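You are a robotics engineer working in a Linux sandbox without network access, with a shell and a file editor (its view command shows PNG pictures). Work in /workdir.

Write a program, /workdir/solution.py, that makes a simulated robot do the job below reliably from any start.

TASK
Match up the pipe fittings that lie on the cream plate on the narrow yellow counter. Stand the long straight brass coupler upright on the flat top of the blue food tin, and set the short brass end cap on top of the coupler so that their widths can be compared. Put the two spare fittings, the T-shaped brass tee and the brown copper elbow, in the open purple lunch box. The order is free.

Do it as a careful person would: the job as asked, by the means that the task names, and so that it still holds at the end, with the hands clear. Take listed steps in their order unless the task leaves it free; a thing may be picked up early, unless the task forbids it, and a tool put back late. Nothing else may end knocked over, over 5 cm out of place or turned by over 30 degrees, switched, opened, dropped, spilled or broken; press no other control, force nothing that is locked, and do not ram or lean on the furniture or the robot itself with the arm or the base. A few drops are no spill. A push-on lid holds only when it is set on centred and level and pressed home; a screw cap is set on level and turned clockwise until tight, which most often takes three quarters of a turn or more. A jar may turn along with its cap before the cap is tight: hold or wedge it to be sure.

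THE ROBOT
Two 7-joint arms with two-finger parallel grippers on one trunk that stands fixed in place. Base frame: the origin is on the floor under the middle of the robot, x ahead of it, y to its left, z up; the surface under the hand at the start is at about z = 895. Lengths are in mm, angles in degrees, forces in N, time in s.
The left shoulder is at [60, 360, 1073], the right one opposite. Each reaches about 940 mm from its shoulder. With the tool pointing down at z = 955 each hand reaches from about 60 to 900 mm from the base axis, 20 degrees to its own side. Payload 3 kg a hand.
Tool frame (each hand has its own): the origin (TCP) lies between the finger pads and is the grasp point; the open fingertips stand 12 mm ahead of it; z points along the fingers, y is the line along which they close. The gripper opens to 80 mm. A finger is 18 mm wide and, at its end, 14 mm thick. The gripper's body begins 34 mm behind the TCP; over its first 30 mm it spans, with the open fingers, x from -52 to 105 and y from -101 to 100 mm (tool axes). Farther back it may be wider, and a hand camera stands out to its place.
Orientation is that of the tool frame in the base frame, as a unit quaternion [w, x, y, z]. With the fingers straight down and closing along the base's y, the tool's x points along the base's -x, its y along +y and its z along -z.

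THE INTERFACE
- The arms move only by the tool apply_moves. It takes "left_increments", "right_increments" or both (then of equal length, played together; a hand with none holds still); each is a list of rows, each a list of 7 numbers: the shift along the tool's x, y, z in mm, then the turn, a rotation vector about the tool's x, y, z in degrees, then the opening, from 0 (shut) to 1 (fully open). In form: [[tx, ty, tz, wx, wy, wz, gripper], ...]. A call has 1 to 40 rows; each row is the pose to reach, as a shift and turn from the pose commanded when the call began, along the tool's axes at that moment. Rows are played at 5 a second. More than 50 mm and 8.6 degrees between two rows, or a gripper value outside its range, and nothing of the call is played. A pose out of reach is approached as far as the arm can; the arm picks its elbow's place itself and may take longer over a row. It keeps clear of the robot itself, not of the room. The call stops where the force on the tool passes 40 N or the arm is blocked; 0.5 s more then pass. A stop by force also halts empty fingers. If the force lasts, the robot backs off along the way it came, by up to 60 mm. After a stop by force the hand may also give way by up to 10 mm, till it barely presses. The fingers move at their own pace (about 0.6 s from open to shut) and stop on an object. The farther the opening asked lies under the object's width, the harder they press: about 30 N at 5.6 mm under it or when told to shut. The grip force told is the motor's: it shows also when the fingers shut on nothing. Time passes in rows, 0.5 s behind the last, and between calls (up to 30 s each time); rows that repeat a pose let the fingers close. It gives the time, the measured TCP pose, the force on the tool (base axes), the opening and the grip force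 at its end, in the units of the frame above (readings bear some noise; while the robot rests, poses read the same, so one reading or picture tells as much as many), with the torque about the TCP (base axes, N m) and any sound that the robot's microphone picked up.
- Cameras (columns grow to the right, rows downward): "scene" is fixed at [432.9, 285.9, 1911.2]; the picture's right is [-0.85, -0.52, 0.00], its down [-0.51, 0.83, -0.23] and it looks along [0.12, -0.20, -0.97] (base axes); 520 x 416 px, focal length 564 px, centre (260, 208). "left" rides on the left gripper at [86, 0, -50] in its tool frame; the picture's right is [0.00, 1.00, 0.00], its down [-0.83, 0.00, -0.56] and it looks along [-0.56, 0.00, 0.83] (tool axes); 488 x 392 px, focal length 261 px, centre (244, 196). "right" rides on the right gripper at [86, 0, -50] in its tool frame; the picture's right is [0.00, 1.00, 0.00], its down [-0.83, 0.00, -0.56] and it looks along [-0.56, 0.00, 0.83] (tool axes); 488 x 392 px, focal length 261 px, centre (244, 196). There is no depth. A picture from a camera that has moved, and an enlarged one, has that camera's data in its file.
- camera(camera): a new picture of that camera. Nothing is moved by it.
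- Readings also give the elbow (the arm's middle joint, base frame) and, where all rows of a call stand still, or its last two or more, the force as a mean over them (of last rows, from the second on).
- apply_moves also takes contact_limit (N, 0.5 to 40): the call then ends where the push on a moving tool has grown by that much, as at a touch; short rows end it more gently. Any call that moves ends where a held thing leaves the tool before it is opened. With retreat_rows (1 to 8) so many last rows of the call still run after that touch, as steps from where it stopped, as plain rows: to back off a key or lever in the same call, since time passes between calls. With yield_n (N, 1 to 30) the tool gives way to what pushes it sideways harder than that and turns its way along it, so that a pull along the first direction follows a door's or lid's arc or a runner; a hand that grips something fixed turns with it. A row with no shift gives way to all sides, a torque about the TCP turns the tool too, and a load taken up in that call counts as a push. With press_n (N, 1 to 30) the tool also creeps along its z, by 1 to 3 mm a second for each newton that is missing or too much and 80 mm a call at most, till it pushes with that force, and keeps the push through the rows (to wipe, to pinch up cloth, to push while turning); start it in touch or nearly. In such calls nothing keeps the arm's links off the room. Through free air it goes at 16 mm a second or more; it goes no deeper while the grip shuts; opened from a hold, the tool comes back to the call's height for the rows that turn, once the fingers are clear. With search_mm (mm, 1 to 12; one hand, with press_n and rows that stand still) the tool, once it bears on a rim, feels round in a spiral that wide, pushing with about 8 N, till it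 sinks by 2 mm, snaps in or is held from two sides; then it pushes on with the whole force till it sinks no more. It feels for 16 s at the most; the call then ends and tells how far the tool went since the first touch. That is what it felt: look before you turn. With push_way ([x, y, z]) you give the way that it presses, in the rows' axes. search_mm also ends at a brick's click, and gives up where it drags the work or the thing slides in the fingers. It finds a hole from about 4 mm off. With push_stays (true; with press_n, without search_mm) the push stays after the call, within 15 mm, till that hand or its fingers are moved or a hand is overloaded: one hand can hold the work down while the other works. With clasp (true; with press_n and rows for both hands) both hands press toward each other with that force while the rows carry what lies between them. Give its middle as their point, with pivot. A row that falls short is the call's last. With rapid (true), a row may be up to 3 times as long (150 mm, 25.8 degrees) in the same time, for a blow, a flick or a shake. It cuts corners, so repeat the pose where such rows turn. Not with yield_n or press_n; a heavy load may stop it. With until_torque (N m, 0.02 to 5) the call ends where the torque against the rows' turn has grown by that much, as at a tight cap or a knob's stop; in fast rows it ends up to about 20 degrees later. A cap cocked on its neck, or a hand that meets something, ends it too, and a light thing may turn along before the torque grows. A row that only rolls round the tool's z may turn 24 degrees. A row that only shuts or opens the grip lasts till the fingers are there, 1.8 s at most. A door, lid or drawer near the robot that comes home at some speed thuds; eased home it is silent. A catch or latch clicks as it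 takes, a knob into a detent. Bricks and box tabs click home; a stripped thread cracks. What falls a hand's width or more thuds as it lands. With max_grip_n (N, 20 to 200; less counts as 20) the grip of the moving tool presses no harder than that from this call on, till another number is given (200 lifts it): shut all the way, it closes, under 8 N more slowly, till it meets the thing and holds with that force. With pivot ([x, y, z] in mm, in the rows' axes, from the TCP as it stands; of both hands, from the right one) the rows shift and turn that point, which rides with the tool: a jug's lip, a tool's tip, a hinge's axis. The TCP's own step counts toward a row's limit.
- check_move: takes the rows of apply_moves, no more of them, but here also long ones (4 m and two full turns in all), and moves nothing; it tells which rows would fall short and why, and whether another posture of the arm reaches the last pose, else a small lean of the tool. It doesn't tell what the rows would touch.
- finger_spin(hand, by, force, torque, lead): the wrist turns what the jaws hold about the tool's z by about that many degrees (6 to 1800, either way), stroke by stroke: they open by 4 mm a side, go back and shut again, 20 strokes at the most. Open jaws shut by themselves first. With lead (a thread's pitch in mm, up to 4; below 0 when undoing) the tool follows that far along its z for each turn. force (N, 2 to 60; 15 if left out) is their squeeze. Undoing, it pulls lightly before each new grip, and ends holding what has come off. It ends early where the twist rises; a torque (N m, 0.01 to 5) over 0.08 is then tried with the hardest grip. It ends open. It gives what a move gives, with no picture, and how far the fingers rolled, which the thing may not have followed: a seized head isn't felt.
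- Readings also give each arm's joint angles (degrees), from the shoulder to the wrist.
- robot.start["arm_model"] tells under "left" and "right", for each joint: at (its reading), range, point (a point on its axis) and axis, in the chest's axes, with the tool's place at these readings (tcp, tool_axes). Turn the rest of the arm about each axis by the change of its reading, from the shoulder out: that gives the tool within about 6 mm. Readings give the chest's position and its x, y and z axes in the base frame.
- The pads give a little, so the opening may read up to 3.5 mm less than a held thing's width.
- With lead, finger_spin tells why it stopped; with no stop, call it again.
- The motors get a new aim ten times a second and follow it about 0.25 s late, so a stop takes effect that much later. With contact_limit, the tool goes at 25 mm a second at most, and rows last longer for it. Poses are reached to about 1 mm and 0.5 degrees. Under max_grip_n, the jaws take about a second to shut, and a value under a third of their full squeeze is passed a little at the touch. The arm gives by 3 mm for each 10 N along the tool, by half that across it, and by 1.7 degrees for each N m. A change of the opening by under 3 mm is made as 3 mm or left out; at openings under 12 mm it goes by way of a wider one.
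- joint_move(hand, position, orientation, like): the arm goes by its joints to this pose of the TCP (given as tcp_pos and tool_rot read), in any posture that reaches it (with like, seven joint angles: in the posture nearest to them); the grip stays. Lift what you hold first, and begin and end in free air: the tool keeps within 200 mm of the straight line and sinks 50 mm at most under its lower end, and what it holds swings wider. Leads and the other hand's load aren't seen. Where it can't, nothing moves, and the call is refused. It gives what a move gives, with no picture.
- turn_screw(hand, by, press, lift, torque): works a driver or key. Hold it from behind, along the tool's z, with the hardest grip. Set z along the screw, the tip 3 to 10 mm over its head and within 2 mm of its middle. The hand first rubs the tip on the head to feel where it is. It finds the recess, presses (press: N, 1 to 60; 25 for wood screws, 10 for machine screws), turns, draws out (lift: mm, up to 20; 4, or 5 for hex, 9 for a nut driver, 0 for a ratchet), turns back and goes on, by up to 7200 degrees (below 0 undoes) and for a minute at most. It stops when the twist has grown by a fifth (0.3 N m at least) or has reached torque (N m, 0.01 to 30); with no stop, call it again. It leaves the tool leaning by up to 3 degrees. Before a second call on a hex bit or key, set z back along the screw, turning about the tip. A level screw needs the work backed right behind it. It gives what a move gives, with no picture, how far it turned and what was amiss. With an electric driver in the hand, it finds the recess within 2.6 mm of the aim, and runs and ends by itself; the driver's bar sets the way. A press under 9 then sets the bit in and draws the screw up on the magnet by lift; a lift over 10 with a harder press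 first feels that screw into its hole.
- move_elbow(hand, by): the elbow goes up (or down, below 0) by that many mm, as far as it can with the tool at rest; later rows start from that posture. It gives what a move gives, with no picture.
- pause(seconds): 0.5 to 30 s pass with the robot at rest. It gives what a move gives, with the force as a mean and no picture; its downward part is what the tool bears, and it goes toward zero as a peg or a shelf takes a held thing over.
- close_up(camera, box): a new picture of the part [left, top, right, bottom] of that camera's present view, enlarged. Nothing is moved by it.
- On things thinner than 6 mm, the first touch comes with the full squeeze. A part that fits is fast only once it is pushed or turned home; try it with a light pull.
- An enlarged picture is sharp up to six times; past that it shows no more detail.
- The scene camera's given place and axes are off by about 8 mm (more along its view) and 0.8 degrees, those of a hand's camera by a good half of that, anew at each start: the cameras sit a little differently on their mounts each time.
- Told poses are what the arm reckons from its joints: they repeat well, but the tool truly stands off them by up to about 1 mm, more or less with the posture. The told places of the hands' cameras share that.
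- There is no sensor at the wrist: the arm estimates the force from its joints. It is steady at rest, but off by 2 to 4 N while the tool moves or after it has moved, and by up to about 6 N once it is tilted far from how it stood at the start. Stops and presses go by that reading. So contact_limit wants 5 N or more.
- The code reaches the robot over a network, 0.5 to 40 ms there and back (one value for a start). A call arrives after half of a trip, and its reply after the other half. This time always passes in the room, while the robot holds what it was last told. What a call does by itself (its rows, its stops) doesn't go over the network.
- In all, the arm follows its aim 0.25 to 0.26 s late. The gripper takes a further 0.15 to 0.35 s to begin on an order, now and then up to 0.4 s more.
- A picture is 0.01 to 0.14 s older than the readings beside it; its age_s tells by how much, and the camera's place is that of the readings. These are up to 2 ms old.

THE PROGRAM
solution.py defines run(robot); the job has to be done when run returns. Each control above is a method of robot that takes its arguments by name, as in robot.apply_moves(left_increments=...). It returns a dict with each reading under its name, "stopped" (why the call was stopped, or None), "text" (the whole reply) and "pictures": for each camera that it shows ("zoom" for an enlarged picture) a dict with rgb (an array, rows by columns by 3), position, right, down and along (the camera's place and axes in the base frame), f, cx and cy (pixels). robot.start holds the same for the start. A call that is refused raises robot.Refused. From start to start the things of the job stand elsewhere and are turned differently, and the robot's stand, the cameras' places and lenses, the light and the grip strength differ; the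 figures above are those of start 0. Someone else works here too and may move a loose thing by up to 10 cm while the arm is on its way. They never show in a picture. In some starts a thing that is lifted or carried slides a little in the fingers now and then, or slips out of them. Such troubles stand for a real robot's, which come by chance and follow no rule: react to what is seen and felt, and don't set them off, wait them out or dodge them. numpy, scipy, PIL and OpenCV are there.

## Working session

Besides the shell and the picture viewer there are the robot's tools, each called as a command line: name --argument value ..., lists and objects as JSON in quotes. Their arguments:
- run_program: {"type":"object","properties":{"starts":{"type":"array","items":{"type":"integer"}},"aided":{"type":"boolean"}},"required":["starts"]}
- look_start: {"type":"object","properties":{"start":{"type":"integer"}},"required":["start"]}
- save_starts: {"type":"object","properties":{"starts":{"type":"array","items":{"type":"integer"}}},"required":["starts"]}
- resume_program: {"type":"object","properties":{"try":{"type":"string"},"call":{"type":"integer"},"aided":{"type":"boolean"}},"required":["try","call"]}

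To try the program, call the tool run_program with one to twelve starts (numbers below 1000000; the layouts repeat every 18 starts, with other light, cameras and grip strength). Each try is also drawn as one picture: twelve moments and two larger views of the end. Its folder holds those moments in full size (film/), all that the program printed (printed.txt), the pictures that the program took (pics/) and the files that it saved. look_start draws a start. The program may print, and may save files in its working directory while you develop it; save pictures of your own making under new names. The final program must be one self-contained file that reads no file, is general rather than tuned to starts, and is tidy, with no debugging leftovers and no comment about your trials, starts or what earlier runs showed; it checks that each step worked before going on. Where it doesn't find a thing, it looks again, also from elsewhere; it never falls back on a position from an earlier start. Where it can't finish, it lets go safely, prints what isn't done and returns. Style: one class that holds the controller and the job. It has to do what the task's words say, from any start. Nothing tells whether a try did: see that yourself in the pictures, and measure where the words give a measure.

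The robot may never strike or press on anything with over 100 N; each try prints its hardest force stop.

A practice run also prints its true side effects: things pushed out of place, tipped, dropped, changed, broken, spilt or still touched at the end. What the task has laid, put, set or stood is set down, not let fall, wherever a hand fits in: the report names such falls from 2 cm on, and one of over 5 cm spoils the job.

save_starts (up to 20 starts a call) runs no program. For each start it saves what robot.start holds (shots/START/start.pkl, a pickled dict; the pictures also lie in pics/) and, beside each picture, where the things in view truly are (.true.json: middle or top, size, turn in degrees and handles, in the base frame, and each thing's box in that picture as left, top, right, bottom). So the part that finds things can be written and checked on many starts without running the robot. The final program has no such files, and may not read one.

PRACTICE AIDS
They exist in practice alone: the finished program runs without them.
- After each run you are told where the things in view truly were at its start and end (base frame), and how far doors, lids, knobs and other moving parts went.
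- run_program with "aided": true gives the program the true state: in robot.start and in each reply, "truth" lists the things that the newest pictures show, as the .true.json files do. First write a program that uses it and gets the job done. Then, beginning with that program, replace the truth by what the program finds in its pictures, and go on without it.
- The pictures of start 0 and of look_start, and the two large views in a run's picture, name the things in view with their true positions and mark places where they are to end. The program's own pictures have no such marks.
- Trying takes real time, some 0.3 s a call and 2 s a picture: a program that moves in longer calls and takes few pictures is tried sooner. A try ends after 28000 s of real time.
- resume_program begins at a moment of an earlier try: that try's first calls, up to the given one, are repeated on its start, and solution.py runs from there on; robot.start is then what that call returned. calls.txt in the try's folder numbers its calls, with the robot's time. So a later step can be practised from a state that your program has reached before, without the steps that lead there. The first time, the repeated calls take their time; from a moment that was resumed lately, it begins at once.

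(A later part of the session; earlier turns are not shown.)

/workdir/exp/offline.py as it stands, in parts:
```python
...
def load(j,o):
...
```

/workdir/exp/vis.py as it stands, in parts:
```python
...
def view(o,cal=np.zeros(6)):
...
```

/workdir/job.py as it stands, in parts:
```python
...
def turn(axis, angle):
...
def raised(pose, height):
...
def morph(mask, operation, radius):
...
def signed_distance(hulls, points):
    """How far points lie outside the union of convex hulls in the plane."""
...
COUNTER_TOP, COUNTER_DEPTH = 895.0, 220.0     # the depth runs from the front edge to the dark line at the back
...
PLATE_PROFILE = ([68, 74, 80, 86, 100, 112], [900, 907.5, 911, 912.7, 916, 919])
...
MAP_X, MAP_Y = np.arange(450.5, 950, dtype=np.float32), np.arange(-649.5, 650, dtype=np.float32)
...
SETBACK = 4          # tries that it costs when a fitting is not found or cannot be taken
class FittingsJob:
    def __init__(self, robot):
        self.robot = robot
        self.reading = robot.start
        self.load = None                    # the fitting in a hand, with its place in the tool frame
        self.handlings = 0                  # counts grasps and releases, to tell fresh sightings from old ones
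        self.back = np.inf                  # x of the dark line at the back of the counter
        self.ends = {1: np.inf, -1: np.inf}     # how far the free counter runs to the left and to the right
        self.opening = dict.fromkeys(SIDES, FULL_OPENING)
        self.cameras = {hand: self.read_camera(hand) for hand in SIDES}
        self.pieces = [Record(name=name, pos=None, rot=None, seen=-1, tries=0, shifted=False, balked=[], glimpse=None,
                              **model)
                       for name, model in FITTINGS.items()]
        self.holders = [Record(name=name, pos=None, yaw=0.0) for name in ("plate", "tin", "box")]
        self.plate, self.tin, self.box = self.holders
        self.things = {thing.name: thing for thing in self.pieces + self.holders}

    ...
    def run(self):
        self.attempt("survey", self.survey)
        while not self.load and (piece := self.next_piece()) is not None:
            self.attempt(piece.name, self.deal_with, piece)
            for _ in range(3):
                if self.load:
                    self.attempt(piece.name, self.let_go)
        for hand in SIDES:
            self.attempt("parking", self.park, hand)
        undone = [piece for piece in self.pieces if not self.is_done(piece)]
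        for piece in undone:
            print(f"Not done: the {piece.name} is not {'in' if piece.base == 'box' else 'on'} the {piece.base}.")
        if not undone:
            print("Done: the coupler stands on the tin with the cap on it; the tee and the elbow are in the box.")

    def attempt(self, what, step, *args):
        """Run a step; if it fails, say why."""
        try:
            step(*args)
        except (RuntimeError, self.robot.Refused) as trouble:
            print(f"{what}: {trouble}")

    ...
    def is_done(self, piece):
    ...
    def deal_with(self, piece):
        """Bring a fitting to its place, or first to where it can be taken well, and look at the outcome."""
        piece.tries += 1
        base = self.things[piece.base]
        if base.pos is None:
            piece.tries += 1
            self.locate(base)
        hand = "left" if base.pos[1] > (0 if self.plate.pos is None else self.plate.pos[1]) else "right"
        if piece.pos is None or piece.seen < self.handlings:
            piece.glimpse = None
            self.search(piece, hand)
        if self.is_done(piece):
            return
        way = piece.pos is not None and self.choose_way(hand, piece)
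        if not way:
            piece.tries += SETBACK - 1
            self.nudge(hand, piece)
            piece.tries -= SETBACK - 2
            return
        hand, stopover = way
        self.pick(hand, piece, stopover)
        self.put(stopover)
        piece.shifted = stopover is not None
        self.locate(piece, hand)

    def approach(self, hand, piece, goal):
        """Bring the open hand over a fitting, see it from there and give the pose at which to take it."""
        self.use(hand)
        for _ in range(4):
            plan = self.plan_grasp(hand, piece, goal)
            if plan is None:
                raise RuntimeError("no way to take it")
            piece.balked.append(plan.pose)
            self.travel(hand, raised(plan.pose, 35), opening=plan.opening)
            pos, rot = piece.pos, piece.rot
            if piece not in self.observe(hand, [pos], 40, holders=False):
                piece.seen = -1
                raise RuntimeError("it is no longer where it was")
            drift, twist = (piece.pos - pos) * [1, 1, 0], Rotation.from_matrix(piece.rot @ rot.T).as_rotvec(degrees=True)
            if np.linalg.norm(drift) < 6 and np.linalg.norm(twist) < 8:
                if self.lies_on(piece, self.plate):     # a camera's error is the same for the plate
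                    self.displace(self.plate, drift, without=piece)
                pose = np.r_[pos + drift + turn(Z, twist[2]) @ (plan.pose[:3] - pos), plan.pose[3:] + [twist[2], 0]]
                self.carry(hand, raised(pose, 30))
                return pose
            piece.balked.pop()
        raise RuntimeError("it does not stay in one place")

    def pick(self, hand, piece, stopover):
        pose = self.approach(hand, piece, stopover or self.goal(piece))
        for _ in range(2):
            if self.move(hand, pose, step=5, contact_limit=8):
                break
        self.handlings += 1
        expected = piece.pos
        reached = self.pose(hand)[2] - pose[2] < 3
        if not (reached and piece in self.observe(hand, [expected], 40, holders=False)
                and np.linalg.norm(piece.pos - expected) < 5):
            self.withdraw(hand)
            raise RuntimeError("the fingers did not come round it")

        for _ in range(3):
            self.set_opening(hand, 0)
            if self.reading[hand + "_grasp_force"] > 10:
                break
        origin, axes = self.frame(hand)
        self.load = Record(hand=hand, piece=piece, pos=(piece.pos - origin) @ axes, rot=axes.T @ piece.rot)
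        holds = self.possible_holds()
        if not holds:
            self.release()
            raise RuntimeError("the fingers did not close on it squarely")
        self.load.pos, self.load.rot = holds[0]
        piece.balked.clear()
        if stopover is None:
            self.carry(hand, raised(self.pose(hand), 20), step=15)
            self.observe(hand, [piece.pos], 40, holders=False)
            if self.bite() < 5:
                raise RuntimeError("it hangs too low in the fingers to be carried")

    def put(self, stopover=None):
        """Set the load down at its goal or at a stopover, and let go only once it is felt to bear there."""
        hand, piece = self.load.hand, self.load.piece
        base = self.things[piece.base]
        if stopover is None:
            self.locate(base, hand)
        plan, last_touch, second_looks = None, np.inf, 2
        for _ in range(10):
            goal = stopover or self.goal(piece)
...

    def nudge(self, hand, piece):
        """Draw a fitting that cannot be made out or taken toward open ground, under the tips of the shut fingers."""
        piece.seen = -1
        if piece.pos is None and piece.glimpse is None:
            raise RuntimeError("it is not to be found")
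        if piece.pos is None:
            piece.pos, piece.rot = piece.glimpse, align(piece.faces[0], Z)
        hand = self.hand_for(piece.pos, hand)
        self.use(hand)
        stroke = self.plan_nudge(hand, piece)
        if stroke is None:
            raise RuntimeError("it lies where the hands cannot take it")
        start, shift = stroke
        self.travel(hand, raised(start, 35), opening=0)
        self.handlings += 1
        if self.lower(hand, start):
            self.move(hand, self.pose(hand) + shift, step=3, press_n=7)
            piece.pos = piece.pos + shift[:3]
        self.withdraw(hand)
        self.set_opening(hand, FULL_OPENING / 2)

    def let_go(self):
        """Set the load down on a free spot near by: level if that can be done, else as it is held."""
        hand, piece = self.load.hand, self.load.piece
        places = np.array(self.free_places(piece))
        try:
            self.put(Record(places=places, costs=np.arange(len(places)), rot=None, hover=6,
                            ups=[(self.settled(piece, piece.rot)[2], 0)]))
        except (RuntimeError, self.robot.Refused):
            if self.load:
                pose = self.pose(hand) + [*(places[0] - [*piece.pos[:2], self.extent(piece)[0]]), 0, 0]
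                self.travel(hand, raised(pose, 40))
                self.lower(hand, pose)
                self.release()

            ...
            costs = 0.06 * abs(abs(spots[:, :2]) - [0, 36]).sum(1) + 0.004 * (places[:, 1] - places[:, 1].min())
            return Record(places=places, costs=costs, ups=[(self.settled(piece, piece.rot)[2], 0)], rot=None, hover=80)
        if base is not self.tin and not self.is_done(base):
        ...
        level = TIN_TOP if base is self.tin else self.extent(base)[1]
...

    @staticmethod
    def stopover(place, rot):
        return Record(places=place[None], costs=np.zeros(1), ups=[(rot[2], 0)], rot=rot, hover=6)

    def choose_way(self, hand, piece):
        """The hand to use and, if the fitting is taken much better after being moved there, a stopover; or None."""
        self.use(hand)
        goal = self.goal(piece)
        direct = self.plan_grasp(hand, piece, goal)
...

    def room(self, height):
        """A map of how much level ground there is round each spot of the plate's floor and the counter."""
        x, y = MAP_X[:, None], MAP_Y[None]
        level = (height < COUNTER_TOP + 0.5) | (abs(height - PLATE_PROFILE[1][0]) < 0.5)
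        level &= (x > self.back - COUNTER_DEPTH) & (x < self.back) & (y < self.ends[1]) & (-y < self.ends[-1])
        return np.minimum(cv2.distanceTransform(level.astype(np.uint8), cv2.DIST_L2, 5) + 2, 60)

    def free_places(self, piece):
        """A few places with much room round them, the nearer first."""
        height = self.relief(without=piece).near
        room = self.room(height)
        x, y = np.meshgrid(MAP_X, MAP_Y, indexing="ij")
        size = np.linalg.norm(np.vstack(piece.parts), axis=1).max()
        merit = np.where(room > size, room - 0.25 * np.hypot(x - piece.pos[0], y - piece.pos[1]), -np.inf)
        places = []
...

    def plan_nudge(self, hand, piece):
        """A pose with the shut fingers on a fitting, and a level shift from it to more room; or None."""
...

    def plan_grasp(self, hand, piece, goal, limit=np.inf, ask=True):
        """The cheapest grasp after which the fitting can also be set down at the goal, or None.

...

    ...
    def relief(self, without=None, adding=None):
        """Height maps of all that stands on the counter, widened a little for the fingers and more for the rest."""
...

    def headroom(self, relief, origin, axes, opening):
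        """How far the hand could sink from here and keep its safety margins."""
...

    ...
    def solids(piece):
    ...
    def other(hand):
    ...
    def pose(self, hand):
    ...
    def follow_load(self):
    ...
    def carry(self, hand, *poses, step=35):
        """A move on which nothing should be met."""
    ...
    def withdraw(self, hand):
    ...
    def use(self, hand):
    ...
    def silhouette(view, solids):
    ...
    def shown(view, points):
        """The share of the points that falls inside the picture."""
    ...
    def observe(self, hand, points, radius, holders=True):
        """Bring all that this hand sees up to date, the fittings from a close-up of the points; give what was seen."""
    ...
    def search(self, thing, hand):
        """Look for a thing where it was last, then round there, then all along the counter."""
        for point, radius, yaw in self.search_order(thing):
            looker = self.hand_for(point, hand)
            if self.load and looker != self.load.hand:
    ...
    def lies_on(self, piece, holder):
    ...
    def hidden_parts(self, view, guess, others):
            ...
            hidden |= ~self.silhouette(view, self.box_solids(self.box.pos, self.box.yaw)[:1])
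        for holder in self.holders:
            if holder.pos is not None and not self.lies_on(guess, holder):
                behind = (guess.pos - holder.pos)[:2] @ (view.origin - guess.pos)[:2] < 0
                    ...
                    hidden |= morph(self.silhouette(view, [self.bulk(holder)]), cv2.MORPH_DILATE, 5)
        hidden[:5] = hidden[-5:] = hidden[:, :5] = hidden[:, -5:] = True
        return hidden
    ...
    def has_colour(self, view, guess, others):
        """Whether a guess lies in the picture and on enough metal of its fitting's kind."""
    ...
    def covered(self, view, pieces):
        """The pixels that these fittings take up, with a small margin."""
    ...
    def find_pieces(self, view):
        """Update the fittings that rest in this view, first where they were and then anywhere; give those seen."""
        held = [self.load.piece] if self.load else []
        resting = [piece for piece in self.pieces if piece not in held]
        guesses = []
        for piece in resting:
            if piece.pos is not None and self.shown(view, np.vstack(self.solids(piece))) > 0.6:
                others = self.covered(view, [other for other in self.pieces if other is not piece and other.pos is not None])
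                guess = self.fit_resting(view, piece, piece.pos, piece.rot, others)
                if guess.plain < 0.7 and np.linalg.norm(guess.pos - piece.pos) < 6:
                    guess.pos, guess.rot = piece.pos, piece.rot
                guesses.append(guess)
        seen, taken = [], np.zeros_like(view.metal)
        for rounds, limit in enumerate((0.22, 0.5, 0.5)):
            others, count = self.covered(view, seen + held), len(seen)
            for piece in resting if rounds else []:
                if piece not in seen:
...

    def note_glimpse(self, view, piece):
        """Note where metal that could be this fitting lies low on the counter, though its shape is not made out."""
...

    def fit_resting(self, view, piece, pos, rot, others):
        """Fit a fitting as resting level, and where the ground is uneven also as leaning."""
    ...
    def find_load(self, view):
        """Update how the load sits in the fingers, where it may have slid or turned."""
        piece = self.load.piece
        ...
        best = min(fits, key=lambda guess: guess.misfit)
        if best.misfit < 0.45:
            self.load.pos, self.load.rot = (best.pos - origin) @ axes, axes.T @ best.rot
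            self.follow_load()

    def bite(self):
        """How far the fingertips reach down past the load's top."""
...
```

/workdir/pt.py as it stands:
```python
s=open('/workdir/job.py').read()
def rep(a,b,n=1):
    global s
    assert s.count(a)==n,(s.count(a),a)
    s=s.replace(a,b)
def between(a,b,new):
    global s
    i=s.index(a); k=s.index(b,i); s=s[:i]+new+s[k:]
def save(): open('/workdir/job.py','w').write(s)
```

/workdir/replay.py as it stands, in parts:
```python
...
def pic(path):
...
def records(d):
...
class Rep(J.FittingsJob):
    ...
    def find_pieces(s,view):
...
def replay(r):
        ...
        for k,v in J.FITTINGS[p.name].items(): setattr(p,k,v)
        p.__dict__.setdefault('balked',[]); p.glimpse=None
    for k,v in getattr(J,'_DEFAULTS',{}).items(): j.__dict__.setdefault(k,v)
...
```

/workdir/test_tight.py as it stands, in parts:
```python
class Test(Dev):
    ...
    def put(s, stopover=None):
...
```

```bash
cd /workdir && cp job.py exp/job_v3_nudge.py && cat > p.py <<'EOF'
from pt import *
between('    def nudge(self','    def let_go(','')
between('    def plan_nudge(self','    def plan_grasp(','')
between('    def note_glimpse(self','    def fit_resting(','')
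rep('''        for piece in resting:
            if piece not in seen:
                self.note_glimpse(view, piece)
''','')
rep('''        self.pieces = [Record(name=name, pos=None, rot=None, seen=-1, tries=0, shifted=False, balked=[], glimpse=None,
                              **model)
''','''        self.pieces = [Record(name=name, pos=None, rot=None, seen=-1, tries=0, shifted=False, balked=[], **model)
''')
between('''        piece.tries += 1
        base = self''','''        hand, stopover = way''','''        piece.tries += 1
        base = self.things[piece.base]
        if base.pos is None and not self.search(base, "right"):
            self.put_off(piece, f"the {base.name} is not to be found")
        hand = "left" if base.pos[1] > (0 if self.plate.pos is None else self.plate.pos[1]) else "right"
        if (piece.pos is None or piece.seen < self.handlings) and not self.search(piece, hand):
            self.put_off(piece, "it is not to be found")
        if self.is_done(piece):
            return
        way = self.choose_way(hand, piece)
        if not way:
            self.put_off(piece, "it lies where the hands cannot take it")
''')
rep('''    def approach(self, hand, piece, goal):''','''    @staticmethod
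    def put_off(piece, why):
        """Leave a fitting until the others have had their turn."""
        piece.tries += SETBACK
        piece.seen = -1
        raise RuntimeError(why)

    def approach(self, hand, piece, goal):''')
between('    def room(self, height)','        x, y = np.meshgrid(MAP_X','''    def free_places(self, piece):
        """A few places on the plate's floor or the counter with much level room round them, the nearer first."""
        height = self.relief(without=piece).near
''')
rep('''        size = np.linalg.norm(np.vstack(piece.parts), axis=1).max()
''','''        level = (height < COUNTER_TOP + 0.5) | (abs(height - PLATE_PROFILE[1][0]) < 0.5)
        level &= (x > self.back - COUNTER_DEPTH) & (x < self.back) & (y < self.ends[1]) & (-y < self.ends[-1])
        room = np.minimum(cv2.distanceTransform(level.astype(np.uint8), cv2.DIST_L2, 5) + 2, 60)
        size = np.linalg.norm(np.vstack(piece.parts), axis=1).max()
''')
between('''    @staticmethod
    def cells(points)''','    def headroom(','''    @staticmethod
    def gap(height, points):
        """How far the lowest of the points is above a height map."""
        rows = np.clip(np.round(points[..., 0] - MAP_X[0]).astype(int), 0, len(MAP_X) - 1)
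        columns = np.clip(np.round(points[..., 1] - MAP_Y[0]).astype(int), 0, len(MAP_Y) - 1)
        return (points[..., 2] - height[rows, columns]).min(-1)

''')
save()
EOF
python3 p.py && python3 - <<'EOF'
s=open('/workdir/dev.py').read()
i=s.index('    def plan_nudge'); k=s.index('    def attempt')
open('/workdir/dev.py','w').write(s[:i]+s[k:])
EOF
time python3 replay.py '012_*' '013_*' '014_*' 2>&1 | tail -50
```

```text
1 x MISS 012_start33 144 elbow [761.  19. 909.] 0 ['elbinf'] @
1 x MISS 012_start34 140 elbow [761. -30. 909.] 0 ['elbinf'] @
1 x MISS 012_start35 141 elbow [711.  20. 909.] 0 ['elbinf'] @
2 x MISS 012_start36 83 elbow [711.  20. 909.] 0 ['elbinf'] @ 140
1 x MISS 012_start37 141 elbow [711. -80. 909.] 0 ['elbinf'] @
1 x MISS 012_start38 141 elbow [711. -80. 909.] 0 ['elbinf'] @
1 x MISS 012_start39 81 tee [699. -79. 911.] 0 ['teeinf'] @
1 x MISS 012_start39 141 elbow [761. -81. 909.] 0 ['elbinf'] @
1 x MISS 012_start39 283 elbow [735. 360. 904.] 0 ['elbinf', 'elbinf', 'elbinf', 'elbinf', 'elbinf'] @
1 x MISS 012_start40 141 elbow [711. -80. 909.] 0 ['elbinf'] @
1 x MISS 012_start41 14 cap [635. -10. 909.] 0 ['cap0.68', 'cap0.68', 'cap0.84', 'cap0.86', 'cap0.76'] @
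1 x MISS 012_start41 80 tee [648. -78. 911.] 0 ['teeinf'] @
1 x MISS 012_start41 140 elbow [711. -80. 909.] 0 ['elbinf'] @
1 x MISS 013_start11 233 elbow [711. -30. 909.] 0 ['elbinf'] @
1 x WRONG 013_start15 49 elbow [-5. -7. -1.] 0 @
1 x MISS 013_start15 205 elbow [761.  20. 909.] 0 ['elbinf'] @
3 x MISS 013_start15 215 tee [775. 266. 910.] 180 [] @ 218 221
2 x MISS 013_start2 145 cap [ 667. -114.  918.] 53 ['capinf', 'cap0.84', 'cap0.71', 'cap0.57', 'cap0.36'] @ 151
1 x MISS 013_start2 176 tee [648. -78. 911.] 0 ['teeinf'] @
2 x MISS 013_start2 193 coupler [ 636. -362. 1016.] 180 ['couinf'] @ 202
1 x MISS 013_start2 250 elbow [711. -81. 909.] 0 ['elbinf'] @
1 x MISS 013_start3 187 elbow [761. -80. 909.] 0 ['elbinf'] @
1 x MISS 013_start6 252 elbow [662.  24. 909.] 0 ['elbinf'] @
1 x MISS 013_start6 348 elbow [606. 233. 904.] 180 [] @
2 x MISS 013_start8 52 elbow [668. -20. 909.] 0 ['elbinf'] @ 260
1 x MISS 013_start8 74 cap [586.  39. 909.] 0 ['capinf'] @
1 x MISS 013_start8 131 tee [597. -28. 911.] 0 ['teeinf'] @
1 x WRONG 013_start8 131 elbow [ 5.  8. -5.] 0 @
10 x MISS 014_start11 147 cap [ 696. -139.  909.] 90 ['capinf', 'capinf', 'capinf', 'capinf', 'capinf'] @ 157 283 294 304 315
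2 x MISS 014_start11 147 tee [648. -29. 911.] 0 ['teeinf', 'teeinf', 'teeinf'] @ 157
3 x MISS 014_start11 147 elbow [711. -30. 909.] 0 ['elbinf', 'elbinf', 'elbinf'] @ 157 199
1 x MISS 014_start12 37 coupler [ 659. -133.  916.] 0 [] @
1 x MISS 014_start12 132 tee [648. -28. 911.] 0 ['teeinf'] @
1 x MISS 014_start12 185 elbow [711. -31. 909.] 0 ['elbinf'] @
3 x MISS 014_start12 196 tee [745. 168. 906.] 180 [] @ 199 202
1 x MISS 014_start17 130 tee [648.  22. 911.] 0 ['teeinf', 'teeinf', 'teeinf'] @
1 x MISS 014_start17 144 cap [720. -84. 909.] 90 ['cap0.75', 'cap0.65'] @
1 x MISS 014_start17 197 elbow [711.  20. 909.] 0 ['elbinf'] @
2 x MISS 014_start17 208 tee [737. 167. 915.] 90 ['tee0.63', 'tee0.32', 'tee0.46'] @ 211
4 x WRONG 014_start17 214 tee [ 9. -3. -3.] 90 @ 404 416 421
11 x MISS 014_start17 274 tee [737. 191. 915.] 90 ['tee0.68'] @ 277 281 285 288 291
1 x MISS 014_start17 274 elbow [749. 162. 913.] 90 [] @
1 x WRONG 014_start17 277 coupler [ 146.  405. -109.] 0 @
1 x MISS 014_start3 79 elbow [761. -81. 909.] 0 ['elbinf'] @
1 x MISS 014_start3 90 tee [753.  75. 917.] 46 [] @
1 x WRONG 014_start3 93 tee [13. -6. -2.] 46 @
17 x MISS 014_start3 154 elbow [666.  67. 911.] 90 [] @ 163 166 175 237 246
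1 x WRONG 014_start3 359 elbow [ 4. -6. -6.] 90 @
1 x MISS 014_start8 38 coupler [ 656. -146.  907.] 90 [] @
1 x MISS 014_start8 206 elbow [661. -30. 909.] 0 ['elbinf'] @
real	1m59.255s
user	3m50.444s
sys	0m5.200s
```

```bash
cd /workdir && cat > p1.py <<'EOF'
from replay import *
r=[r for r in records('/workdir/runs/014_start11') if r['call']==147][0]; j=replay(r); v=j.view
print(v.origin,[ (h.name,h.pos) for h in j.holders],[(p.name,p.pos) for p in j.pieces])
for g in j.guesses[:12]:
    others=np.zeros_like(v.metal)
    print(g.piece.name,g.pos,round(g.plain,2),g.misfit,j.has_colour(v,g,others),j.shown(v,np.vstack(j.solids(g))),(g.drawn&v.metal).sum(),g.drawn.sum())
EOF
python3 p1.py; python3 show.py 014_start11:147 014_start11:147f 012_start33:144 012_start41:14 012_start39:283 013_start15:215
```

```text
[ 685.2 -245.3  952.7] [('plate', array([675.1,  -1.1, 900. ])), ('tin', array([ 689.6, -324.3,  995. ])), ('box', array([649.6, 219.3, 899. ]))] [('coupler', array([ 689.5, -324.4, 1017.4])), ('cap', array([ 696.5, -138.1,  909.5])), ('tee', array([649.4, -29.3, 910. ])), ('elbow', array([711.8, -31.3, 908.6]))]
cap [ 696.5 -138.1  909.5] 0.0 inf True 1.0 16858 19642
tee [649.4 -29.3 910. ] 0.0 inf True 1.0 6112 9497
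elbow [711.8 -31.3 908.6] 0.0 inf True 1.0 3059 4606
coupler [ 696.7 -131.4  907. ] 0.0 inf True 1.0 15941 19609
coupler [649.3 -50.3 912. ] 0.0 inf True 1.0 6239 10787
coupler [649.3 -50.3 913.7] 0.0 inf True 1.0 6228 10708
cap [ 696.4 -129.5  903.2] 0.0 inf True 1.0 14568 15095
cap [ 695.  -143.3  908.9] 0.0 inf True 1.0 17512 21264
cap [646.7 -30.5 908.2] 0.0 inf True 1.0 4416 5383
cap [ 660.  -100.4  924.3] 0.0 inf True 1.0 5939 11258
cap [ 660.  -100.4  925.3] 0.0 inf True 1.0 5966 9939
tee [ 693.6 -133.1  906. ] 0.0 inf True 1.0 17196 24977
014_start11:147 [] capinf teeinf elbinf couinf couinf couinf capinf capinf capinf capinf capinf teeinf teeinf elbinf elbinf
014_start11:147f [] capinf teeinf elbinf couinf couinf couinf capinf capinf capinf capinf capinf teeinf teeinf elbinf elbinf
012_start33:144 [] tee0.05 tee0.05 elbinf
    tee [706.3  35.1 930.8] 0.05 0.95
012_start41:14 ['plate', 'elbow', 'tee', 'coupler'] cou0.63 cou0.83 cou0.17 cou0.17 cou0.41 cou0.32 cap0.68 cap0.68 cap0.84 cap0.86 cap0.76 cap0.63 cap0.73 cap0.54 tee0.13 tee0.74 tee0.63 tee1.04 tee0.72 tee0.39 tee0.26 tee0.43 tee0.29 elb0.08 elb0.40 elb0.70 elb0.42 elb0.38 cap0.73 cap0.54
    coupler [713.1  -8.9 920.5] 0.22 1.0
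    cap [630.  -13.8 913.8] 0.73 0.84
    tee [647.1 -77.4 909.9] 0.28 1.0
    elbow [708.9 -78.9 908.5] 0.23 1.0
012_start39:283 [] elbinf elbinf elbinf elbinf elbinf elbinf elbinf elbinf elbinf elbinf
013_start15:215 ['box']
```

View /workdir/pics/z.png

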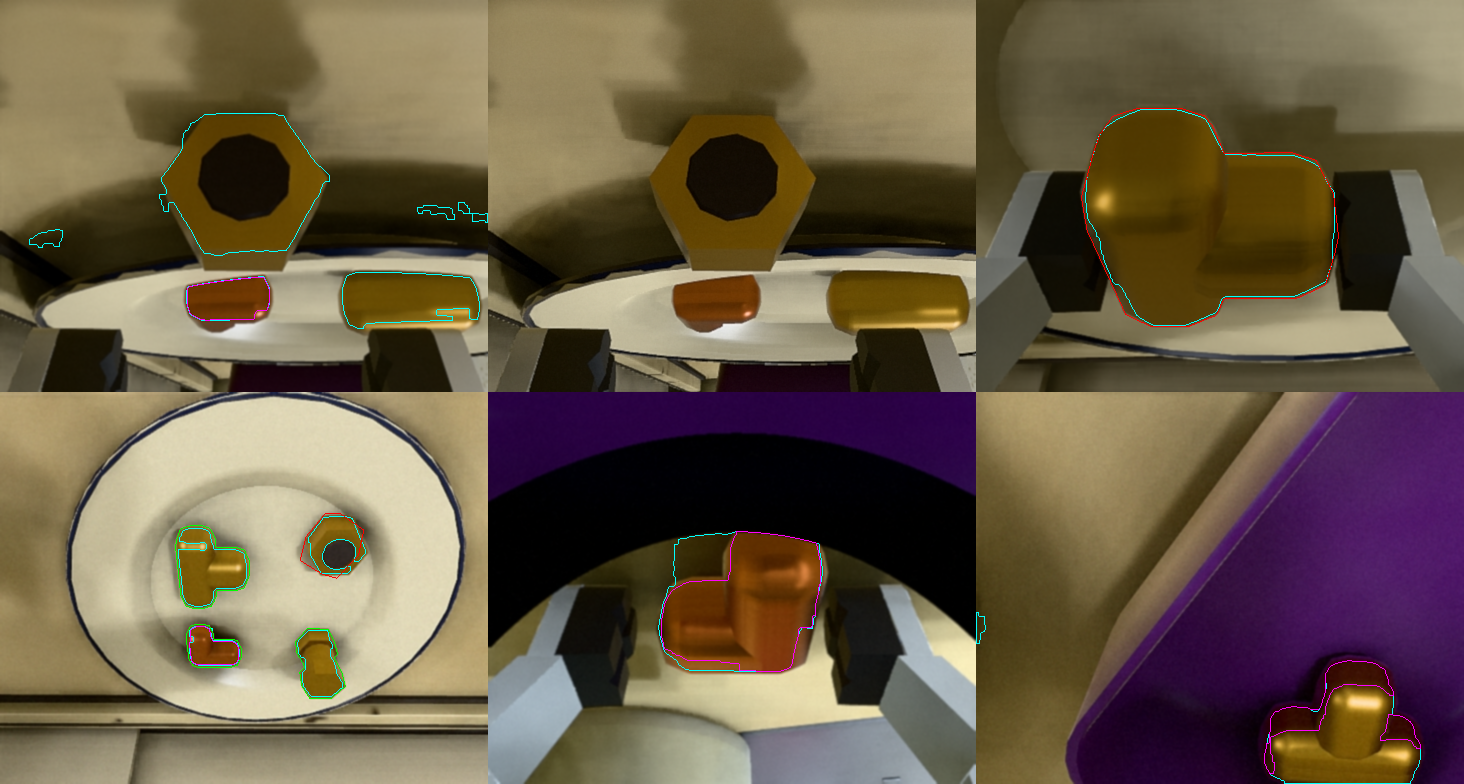

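```bash
cd /workdir && grep -n "STEP elbow" -A60 runs/012_start39/log.txt | cut -c1-230 | head -90
```

```text
122:STEP elbow
123-163 115.5 l 9 [ 665.8  -49.3 1090.9    0.    11.9] op 51.8 0.0 F [0.2, 1.7, 0.1]   
124-165   SEE plate[724.8 -49.7 900. ]e[0.8 0.3] elbow[762.1 -79.7 908.5]t1e[ 1.1  1.3 -0.5] | elb0.07
125-WAY elbow left [714.5 -24.5 900. ] 1.1s
126-172 118.6 l 6 [743.4 -90.  953.7   0.1  17.7] op 28.9 0.0 F [0.2, 0.5, 0.8]   
127-173   SEE elbow[762.3 -79.8 908.4]t0e[ 1.3  1.2 -0.6] | elb0.04
128-174 119.5 l 1 [744.7 -90.2 950.    0.7  18.3] op 28.9 0.2 F [1.7, -0.3, 0.2]   
129-175 121.4 l 7 [744.7 -89.1 918.5   0.6  17.7] op 28.9 0.1 F [0.8, 1.5, -0.4] 8  
130-176   SEE elbow[762.3 -79.8 908.4]t0e[ 1.3  1.2 -0.6] | elb0.11
131-177 122.6 l 1 [744.6 -89.2 918.4   0.6  17.7] op 17.0 43.0 F [0.9, 1.4, -0.3]   
132-179 123.4 l 1 [744.6 -89.1 930.1   0.6  17.7] op 17.0 43.0 F [0.2, 1.0, -1.4]   
133-180 124.7 l 3 [696.6 -34.3 930.1   0.2  17.9] op 17.0 43.1 F [1.4, 2.2, 0.1]   
134-181 125.4 l 1 [696.5 -34.2 924.8   0.2  18.5] op 17.0 43.0 F [0.9, 0.2, -0.5]   
135-182   SEE LOAD elbow[714.9 -24.5 914.8]t2e[ 1.9  0.5 -1.2]T1 [-14.3   9.7  15.3] | elb0.09 elb0.20
136-184 126.3 l 1 [696.7 -34.6 925.   -0.8  16.9] op 17.0 42.9 F [0.2, 0.5, -0.8]   
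137-185 128.1 l 7 [696.6 -34.  918.8  -0.3  17.2] op 17.0 43.6 F [0.4, 0.4, -0.8] 6 stopped in row 7 (left hand): the force on the tool changed by as much as was asked; the commanded pose now li 
138-186 129.2 l 1 [696.6 -33.9 918.8  -0.3  17.2] op 28.1 0.1 F [0.4, 0.6, -1.0]   
139-187 130.4 l 3 [696.5 -34.1 953.8  -0.3  17.2] op 28.1 0.1 F [-0.3, 1.0, -1.7]   
140-188 131.9 l 5 [ 665.8  -49.4 1089.8   -0.1   11.7] op 28.1 0.0 F [0.2, 1.5, -0.9]   
141-190   SEE plate[724.5 -49.7 900. ]e[0.5 0.3] elbow[713.4 -23.4 908.5]t0e[ 0.4  1.6 -0.5] | elb0.16
142:STEP elbow
143-WAY elbow left None 0.2s
144-195 136.4 l 17 [713.2 -34.5 950.9 -89.8   0.2] op 42.2 0.1 F [1.3, 0.2, 1.1]   
145-196 137.1 l 1 [713.4 -32.5 949.2 -89.7   0.2] op 42.2 0.1 F [0.5, -0.7, -0.1]   
146-197   SEE elbow[713.7 -23.8 908.2]t1e[ 0.7  1.2 -0.8] | elb0.13
147-198 137.9 l 1 [713.4 -33.6 944.8 -89.7  -0.4] op 42.2 0.0 F [1.5, 0.8, -0.2]   
148-199 139.8 l 7 [713.9 -32.7 914.2 -89.7   0.2] op 42.2 0.1 F [1.0, 0.8, 1.2] 8  
149-200   SEE elbow[713.6 -23.9 909. ]t2e[0.6 1.1 0. ] | elb0.10
150-201 141.4 l 1 [713.8 -32.8 914.  -90.2   0.2] op 31.4 43.1 F [0.9, 0.1, 1.6]   
151-202 142.3 l 2 [713.9 -32.6 934.2 -90.2   0.2] op 31.4 42.8 F [0.6, 1.3, -0.1]   
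152-203   SEE LOAD elbow[714.1 -23.8 929. ]t3e[0.1 0.2 0. ] [8.8 0.2 5.1] | elb0.10 elb0.10
153-204 143.3 l 2 [713.8 -32.4 983.6 -90.2  -0. ] op 31.4 43.2 F [1.6, 0.4, -0.8]   
154-205 147.2 l 17 [667.8 222.4 993.8   0.2  12. ] op 31.4 42.8 F [1.8, 0.6, -0.2]   
155-207   SEE box[692.9 222.5 899. ]e[2.9 0.5] tee[686.5 207.1 908.8]t1e[ 1.5  0.1 -1.2] LOAD elbow[659.9 221.8 987.8]t8e[-0.1 -0.2  0.8]T12 [ 8.9 -0.6  4.2] | elb0.09 elb0.10 tee0.10
156-209 148.6 l 3 [707.4 247.2 993.6  14.7   3.7] op 31.4 43.0 F [2.1, 1.1, 1.1]   
157-211   SEE box[689.7 220.6 899. ]e[-0.3 -1.4] tee[684.8 207.4 909.9]t0e[-0.2  0.4 -0.1] LOAD elbow[698.7 244.7 988.9]t2e[-1.3 -0.3  0.9]T3 [ 9.3 -0.2  4.1] | elb0.13 elb0.15 tee0.06
158-213 149.9 l 3 [704.3 248.9 992.9  30.    5.6] op 31.4 43.1 F [1.3, 0.8, -1.2]   
159-215   SEE box[689.6 219.6 899. ]e[-0.4 -2.4] LOAD elbow[696.8 244.  988.1]t0e[-1.2 -1.   1.1]T5 [ 9.3 -0.5  3.9] | elb0.12 elb0.13 teeinf
160-FAIL elbow no way to set it down
161:STEP elbow
162-217 152.8 l 10 [735.8 370.9 962.2  75.    5.9] op 31.4 43.1 F [1.4, 0.6, -0.9]   
163-218 153.7 l 2 [736.3 371.2 915.2  75.    5.9] op 31.4 42.7 F [2.6, 0.1, -0.5]   
164-219   SEE LOAD elbow[734.5 362.1 910.1]t2e[ 0.5 -0.9  1.1]T6 [ 9.7 -0.6  4.1] | elb0.08 elb0.09
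165-221 154.6 l 1 [736.5 371.6 915.   75.    4. ] op 31.4 42.9 F [1.4, 0.8, -0.8]   
166-222 156.2 l 8 [736.6 371.7 910.9  75.    4. ] op 31.4 42.9 F [1.1, 1.2, 0.6] 6 stopped in row 6 (left hand): the force on the tool changed by as much as was asked; the commanded pose now li 
167-223 157.4 l 1 [736.6 371.7 910.8  75.    4. ] op 42.5 0.0 F [1.0, 1.0, 0.4]   
168-224 158.5 l 3 [736.5 372.  945.1  75.    4. ] op 42.5 0.1 F [1.1, 1.7, -1.5]   
169:STEP elbow
170-225 159.2 l 1 [736.4 372.2 977.   75.    4. ] op 42.5 0.1 F [1.1, 1.8, -0.7]   
171-226 162.6 l 14 [710.6 319.9 984.5   0.1  11.7] op 42.5 0.0 F [0.5, 2.3, -1.0]   
172-228   SEE box[689.6 221.5 899. ]e[-0.4 -0.5] elbow[735.1 363.  903.1]t1e[ 1.1 -0.  -0.9] | elb0.04
173-WAY elbow left None 0.1s
174-233 166.3 l 14 [737.  371.3 977.4  75.4   6. ] op 42.5 0.1 F [1.0, 0.3, -0.7]   
175-234 167.2 l 2 [737.2 372.1 945.5  74.7   6.1] op 42.5 0.1 F [0.8, 3.0, -0.5]   
176-235   SEE elbow[735.  362.7 903.7]t1e[ 1.  -0.3 -0.3] | elb0.09
177-236 168.1 l 1 [737.7 371.5 940.5  74.7   6.1] op 42.5 0.0 F [2.1, -0.3, 1.1]   
178-237 170.0 l 7 [737.8 371.1 910.4  74.7   6.1] op 42.5 0.1 F [1.6, 0.2, 0.5] 8  
179-238   SEE elbow[734.9 362.  904.1]t1e[ 0.9 -1.   0.1] | elb0.06
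180-239 171.7 l 1 [737.8 371.2 910.4  74.7   6.1] op 31.4 43.2 F [1.5, 0.2, 0.6]   
181-240 172.6 l 2 [737.6 371.2 930.3  74.7   6.1] op 31.4 43.0 F [1.6, 0.9, -1.1]   
182-241   SEE LOAD elbow[735.6 361.9 924.3]t1e[ 0.6 -0.1  0.3] [10.1 -0.6  5. ] | elb0.04 elb0.05
183-242 173.6 l 2 [737.1 371.1 984.7  74.7   6.1] op 31.4 42.7 F [1.5, 1.1, -0.6]   
184-243 176.5 l 12 [664.6 221.9 994.7   0.1  12.1] op 31.4 42.6 F [1.7, 1.7, -1.9]   
185-245   SEE box[692.6 222.8 899. ]e[2.6 0.8] tee[686.3 207.5 908.8]t1e[ 1.3  0.5 -1.2] LOAD elbow[655.7 221.6 987.7]t4e[-0.3  0.6 -0.3]T6 [10.2 -0.3  5. ] | elb0.07 elb0.08 tee0.10
186-247 177.9 l 3 [707.4 248.1 994.3  14.5   8.2] op 31.4 43.6 F [1.2, -0.2, 0.8]   
187-249   SEE box[688.9 219.3 899. ]e[-1.1 -2.7] tee[685.  207.6 909.8]t0e[ 0.   0.6 -0.2] LOAD elbow[698.5 245.7 988. ]t3e[-0.5 -0.3  1. ]T2 [10.1 -0.1  4.9] | elb0.16 elb0.16 tee0.11
188-FAIL elbow no way to set it down
189:STEP elbow
190-251 180.8 l 10 [739.2 370.6 964.9  74.7  10.7] op 31.4 43.7 F [1.0, 1.2, 1.2]   
191-252 181.7 l 2 [738.6 370.7 917.   75.3  10.9] op 31.4 43.7 F [0.8, 1.1, 1.0]   
192-253   SEE LOAD elbow[737.1 361.2 911.7]t4e[ 0.1 -0.8  1.7]T5 [10.4 -0.9  3.4] | elb0.17 elb0.20
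193-255 182.6 l 1 [738.6 369.4 916.9  75.2  15.2] op 31.4 42.4 F [1.8, 1.2, -0.3]   
194-256 183.8 l 8 [738.4 370.9 914.4  75.3  15.1] op 31.4 42.8 F [2.0, 0.3, 2.2] 6 stopped in row 3 (left hand): the force on the tool changed by as much as was asked; the commanded pose now li 
195-257   SEE LOAD elbow[737.1 362.3 910.5]t13e[ 1.1 -0.7  3.5]T9 [ 9.4 -0.9  1.5] | elb0.22 elb1.12
196-259 184.8 l 2 [737.6 367.4 919.4  74.8  28.3] op 31.4 42.7 F [0.8, 1.9, 7.6]   
197-260   SEE LOAD elbow[736.5 359.9 913.7]t0e[ 0.5 -1.1  3.7]T22 [ 9.4 -0.9  1.5] | elbinf elbinf
198-262 185.6 l 1 [737.6 367.6 919.4  74.8  28.2] op 31.4 43.4 F [2.0, -0.3, 7.8]   
199-263 186.9 l 9 [737.5 369.2 918.7  74.6  28.3] op 31.4 42.9 F [2.4, 2.7, -0.3] 6 stopped in row 4 (left hand): the force on the tool changed by as much as was asked; the commanded pose now li 
200-264   SEE LOAD elbow[736.3 361.7 913. ]t1e[ 0.3 -1.3  3. ]T21 [ 9.4 -0.9  1.5] | elbinf elbinf
201-266 187.7 l 1 [737.2 370.1 919.   75.2  28.6] op 31.4 43.2 F [3.0, 1.2, -0.5]   
202-267 188.8 l 9 [737.3 370.  919.   75.2  28.6] op 31.4 43.0 F [3.1, 1.6, -0.4] 6 stopped in row 3 (left hand): the force on the tool changed by as much as was asked; the commanded pose now li 
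203-268 189.7 l 1 [737.2 370.  918.9  75.2  28.6] op 42.2 0.1 F [3.1, 1.3, -0.7]   
204-269 190.8 l 3 [736.9 369.8 953.7  75.2  28.5] op 42.2 0.1 F [1.5, 3.1, 0.3]   
205:STEP elbow
206-270 191.6 l 1 [737.2 369.2 976.7  75.2  28.5] op 42.2 0.1 F [0.9, 1.9, 0.4]   
207-271 195.1 l 15 [711.1 320.7 984.6   0.2  12.3] op 42.2 0.0 F [0.1, 1.6, -0.1]   
208-273   SEE box[690.4 221.3 899. ]e[ 0.4 -0.7] elbow[735.  360.1 903.2]t1e[ 0.   0.1 -0.8] | elb0.04
209-WAY elbow left None 0.1s
210-278 198.8 l 14 [737.3 368.2 977.3  73.6   6.3] op 42.2 0.0 F [1.7, -0.3, -0.6]   
211-279 199.7 l 2 [737.3 369.3 945.6  73.1   5.9] op 42.2 0.0 F [1.7, 1.1, 1.4]   
```

```bash
cd /workdir && cat > p.py <<'EOF'
from pt import *
between('''        for holder in self.holders:
            if holder.pos is not None and not self.lies_on(guess''','''        hidden[:5] =''','''        sight = np.linspace(view.origin, guess.pos, 20)[:, :2]
        for holder in self.holders:
            if holder.pos is not None and not self.lies_on(guess, holder):
                bulk = self.bulk(holder)
                behind = (sight[-1] - holder.pos[:2]) @ (sight[-1] - sight[0]) > 0
                if behind and guess.pos[2] < bulk[:, 2].max() and signed_distance([bulk[:, :2]], sight).min() < 20:
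                    hidden |= morph(self.silhouette(view, [bulk]), cv2.MORPH_DILATE, 5)
''')
between('''        held = [self.load.piece] if self.load else []
        resting =''','''        seen, taken = [], np''','''        held = [self.load.piece] if self.load else []
        resting = [piece for piece in self.pieces if piece not in held]
        guesses, sought = [], []
        for piece in resting:
            expected = piece.pos is not None and self.shown(view, np.vstack(self.solids(piece))) > 0.6
            if expected:
                others = self.covered(view, [other for other in self.pieces if other is not piece and other.pos is not None])
                guess = self.fit_resting(view, piece, piece.pos, piece.rot, others)
                if guess.plain < 0.7 and np.linalg.norm(guess.pos - piece.pos) < 6:
                    guess.pos, guess.rot = piece.pos, piece.rot
                guesses.append(guess)
            if expected or piece.seen < 0:
                sought.append(piece)
''')
rep("for piece in resting if rounds else []:","for piece in sought if rounds else []:")
rep('''        """Look for a thing where it was last, then round there, then all along the counter."""
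''','''        """Look for a thing where it was last, then round there, then all along the counter."""
        thing.seen = -1
''')
rep('''        if self.load:
            self.find_load(view)
        return seen + self.find_pieces(view)''','''        if self.load and self.find_load(view):
            seen.append(self.load.piece)
        return seen + self.find_pieces(view)''')
rep('''"""Update how the load sits in the fingers, where it may have slid or turned."""''','''"""Update how the load sits in the fingers, where it may have slid or turned; tell whether it was seen."""''')
rep('''        if best.misfit < 0.45:
            self.load.pos, self.load.rot = (best.pos - origin) @ axes, axes.T @ best.rot
            self.follow_load()
''','''        if best.misfit >= 0.45:
            return False
        self.load.pos, self.load.rot = (best.pos - origin) @ axes, axes.T @ best.rot
        self.follow_load()
        return True
''')
between('''        reached = self.pose(hand)[2] - pose[2] < 3''','''            self.withdraw(hand)
            raise RuntimeError("the fingers did not come''','''        seen = piece in self.observe(hand, [expected], 40, holders=False)
        if self.pose(hand)[2] > pose[2] + 3 or np.linalg.norm(piece.pos - expected) > 5:
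''')
between('''        if stopover is None:
            self.carry(hand, raised(self.pose(hand), 20), step=15)''','''    def put(self''','''        if stopover is None or not seen:
            self.carry(hand, raised(self.pose(hand), 20), step=15)
            if piece not in self.observe(hand, [piece.pos], 40, holders=False) and not seen:
                raise RuntimeError("it is not seen to sit in the fingers")
        if stopover is None and self.bite() < 5:
            raise RuntimeError("it hangs too low in the fingers to be carried")

''')
save()
EOF
python3 p.py && sed -i 's/; p.glimpse=None//; s/j.seen=j.observe(r\[.hand.\],\*r\[.a.\],\*\*r\[.k.\]); return j/j.seen=j.observe(r["hand"],*r["a"],**r["k"]); return j/' replay.py && python3 show.py 014_start11:147 014_start3:154 014_start3:163 014_start3:166 014_start17:208 014_start17:214 014_start17:274 013_start2:145 014_start17:144
```

```text
014_start11:147 ['tee', 'cap', 'elbow'] capinf tee0.23 elbinf cap0.32 cap0.19 cap0.43 cap0.52 cap0.53 tee0.77 tee0.47 elb0.58 elb0.61 elb0.19 elb0.28
    cap [ 695.6 -138.5  908.6] 0.39 1.0
    tee [645.3 -18.5 910. ] 0.23 0.38
    elbow [710.2 -32.9 908.5] 0.39 0.68
014_start3:154 []
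014_start3:163 ['cap'] cap0.18 elb0.84 elb0.40 elbinf elbinf elb0.74 elb0.47 elb0.51
    cap [685.6 -10.9 908.5] 0.18 0.58
    elbow [668.   64.3 909.9] 0.6 1.0
014_start3:166 ['box'] elb0.58 elb0.73 elb0.59 elb0.58 elb0.51 elb0.47 elb0.52 elb0.59 elb0.60 elb0.72 elb0.47
    elbow [665.6  64.1 913.3] 0.58 1.0
014_start17:208 [] cap0.57 cap0.62
    cap [744.6 167.6 903.2] 0.77 1.0
014_start17:214 ['box', 'tee'] tee0.89 cap0.57 cap0.46 tee0.76 tee0.65 tee0.26
    cap [741.7 175.3 909. ] 0.66 0.8
    tee [746.2 164.4 912.2] 0.46 0.77
014_start17:274 [] tee0.68
    tee [746.2 189.4 912.2] 0.68 0.55
013_start2:145 ['plate', 'elbow', 'tee'] capinf tee0.20 elb0.05 cap0.84 cap0.71 cap0.57 cap0.36
    cap [ 666.5 -110.4  914.1] 0.57 0.59
    tee [650.  -77.7 909.9] 0.2 1.0
    elbow [712.9 -79.8 908.6] 0.05 0.78
014_start17:144 []
```

View /workdir/pics/z.png

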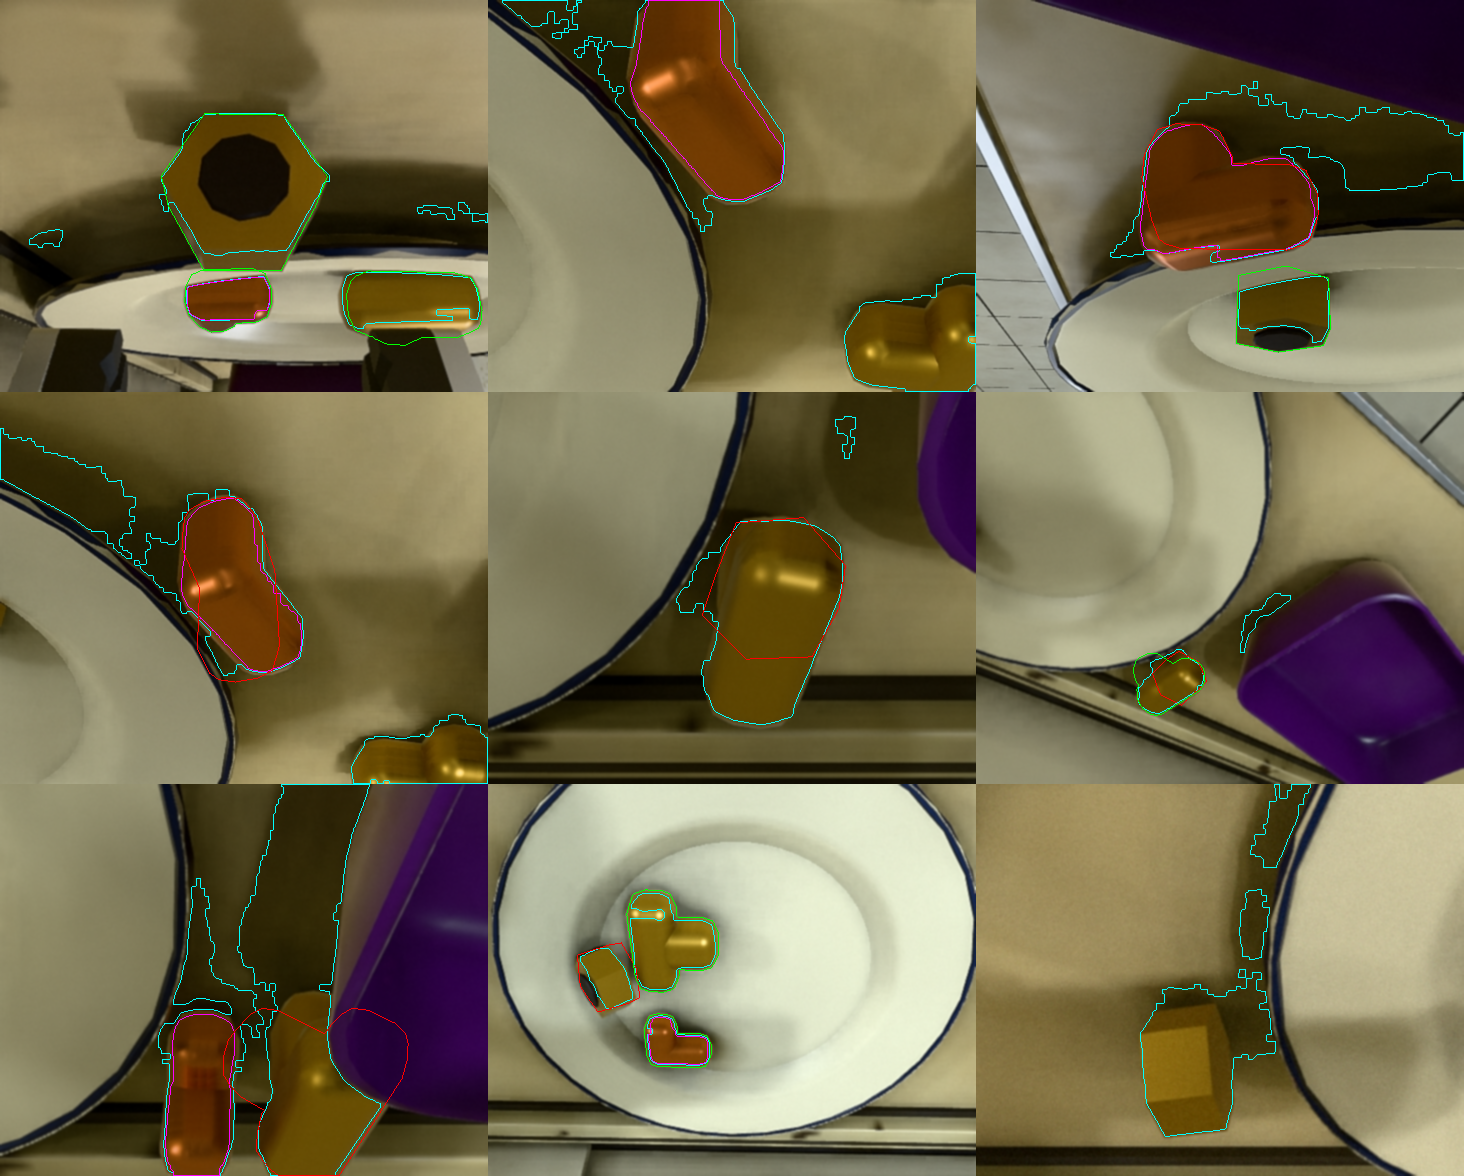

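```bash
cd /workdir && cat > p1.py <<'EOF'
from replay import *
import matplotlib; matplotlib.use('Agg')
import matplotlib.pyplot as plt
cases='014_start11:147 014_start3:154 014_start3:163 014_start3:166 014_start17:208 014_start17:214 014_start17:274 012_start41:14 014_start17:144'.split()
fig,ax=plt.subplots(6,5,figsize=(20,17)); ax=ax.ravel()
for k,a in enumerate(cases):
    d,c=a.split(':'); r=[r for r in records('/workdir/runs/'+d) if r['call']==int(c)][0]
    rgb=cv2.GaussianBlur(pic(r['files'][-1] if r['k'].get('holders',True) else r['files'][0])['rgb'].astype(np.float32),(0,0),0.8)
    R,G,B=np.moveaxis(rgb,-1,0)
    ax[3*k].imshow((R-B)/(R+B+50),vmin=0.2,vmax=0.7,cmap='nipy_spectral'); ax[3*k+1].imshow(G/(R+1),vmin=0.6,vmax=0.95,cmap='nipy_spectral'); ax[3*k+2].imshow(B/(R+1),vmin=0,vmax=0.5,cmap='nipy_spectral')
for a in ax: a.axis('off')
plt.tight_layout(pad=0.2); plt.savefig('pics/z.png',dpi=75)
EOF
python3 p1.py
```

```text
Traceback (most recent call last):
  File "/workdir/p1.py", line 2, in <module>
    import matplotlib; matplotlib.use('Agg')
    ^^^^^^^^^^^^^^^^^
ModuleNotFoundError: No module named 'matplotlib'
```

```bash
cd /workdir && cat > p1.py <<'EOF'
from replay import *
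cases='014_start11:147 014_start3:154 014_start3:163 014_start3:166 014_start17:208 014_start17:274 012_start41:14 014_start17:144'.split()
rows=[]
def cm(a,lo,hi): return cv2.resize(cv2.applyColorMap(np.clip((a-lo)/(hi-lo)*255,0,255).astype(np.uint8),cv2.COLORMAP_TURBO),(244,196))
for k,a in enumerate(cases):
    d,c=a.split(':'); r=[r for r in records('/workdir/runs/'+d) if r['call']==int(c)][0]
    rgb=cv2.GaussianBlur(pic(r['files'][-1] if r['k'].get('holders',True) else r['files'][0])['rgb'].astype(np.float32),(0,0),0.8)
    R,G,B=np.moveaxis(rgb,-1,0)
    rows.append(np.hstack([cm((R-B)/(R+B+50),0.2,0.7),cm(G/(R+1),0.6,0.95),cm((R-G)/(R+B+50),0,0.25)]))
cv2.imwrite('pics/z.png',np.vstack([np.hstack(rows[k:k+2]) for k in range(0,8,2)]))
EOF
python3 p1.py
```

```text
(no output)
```

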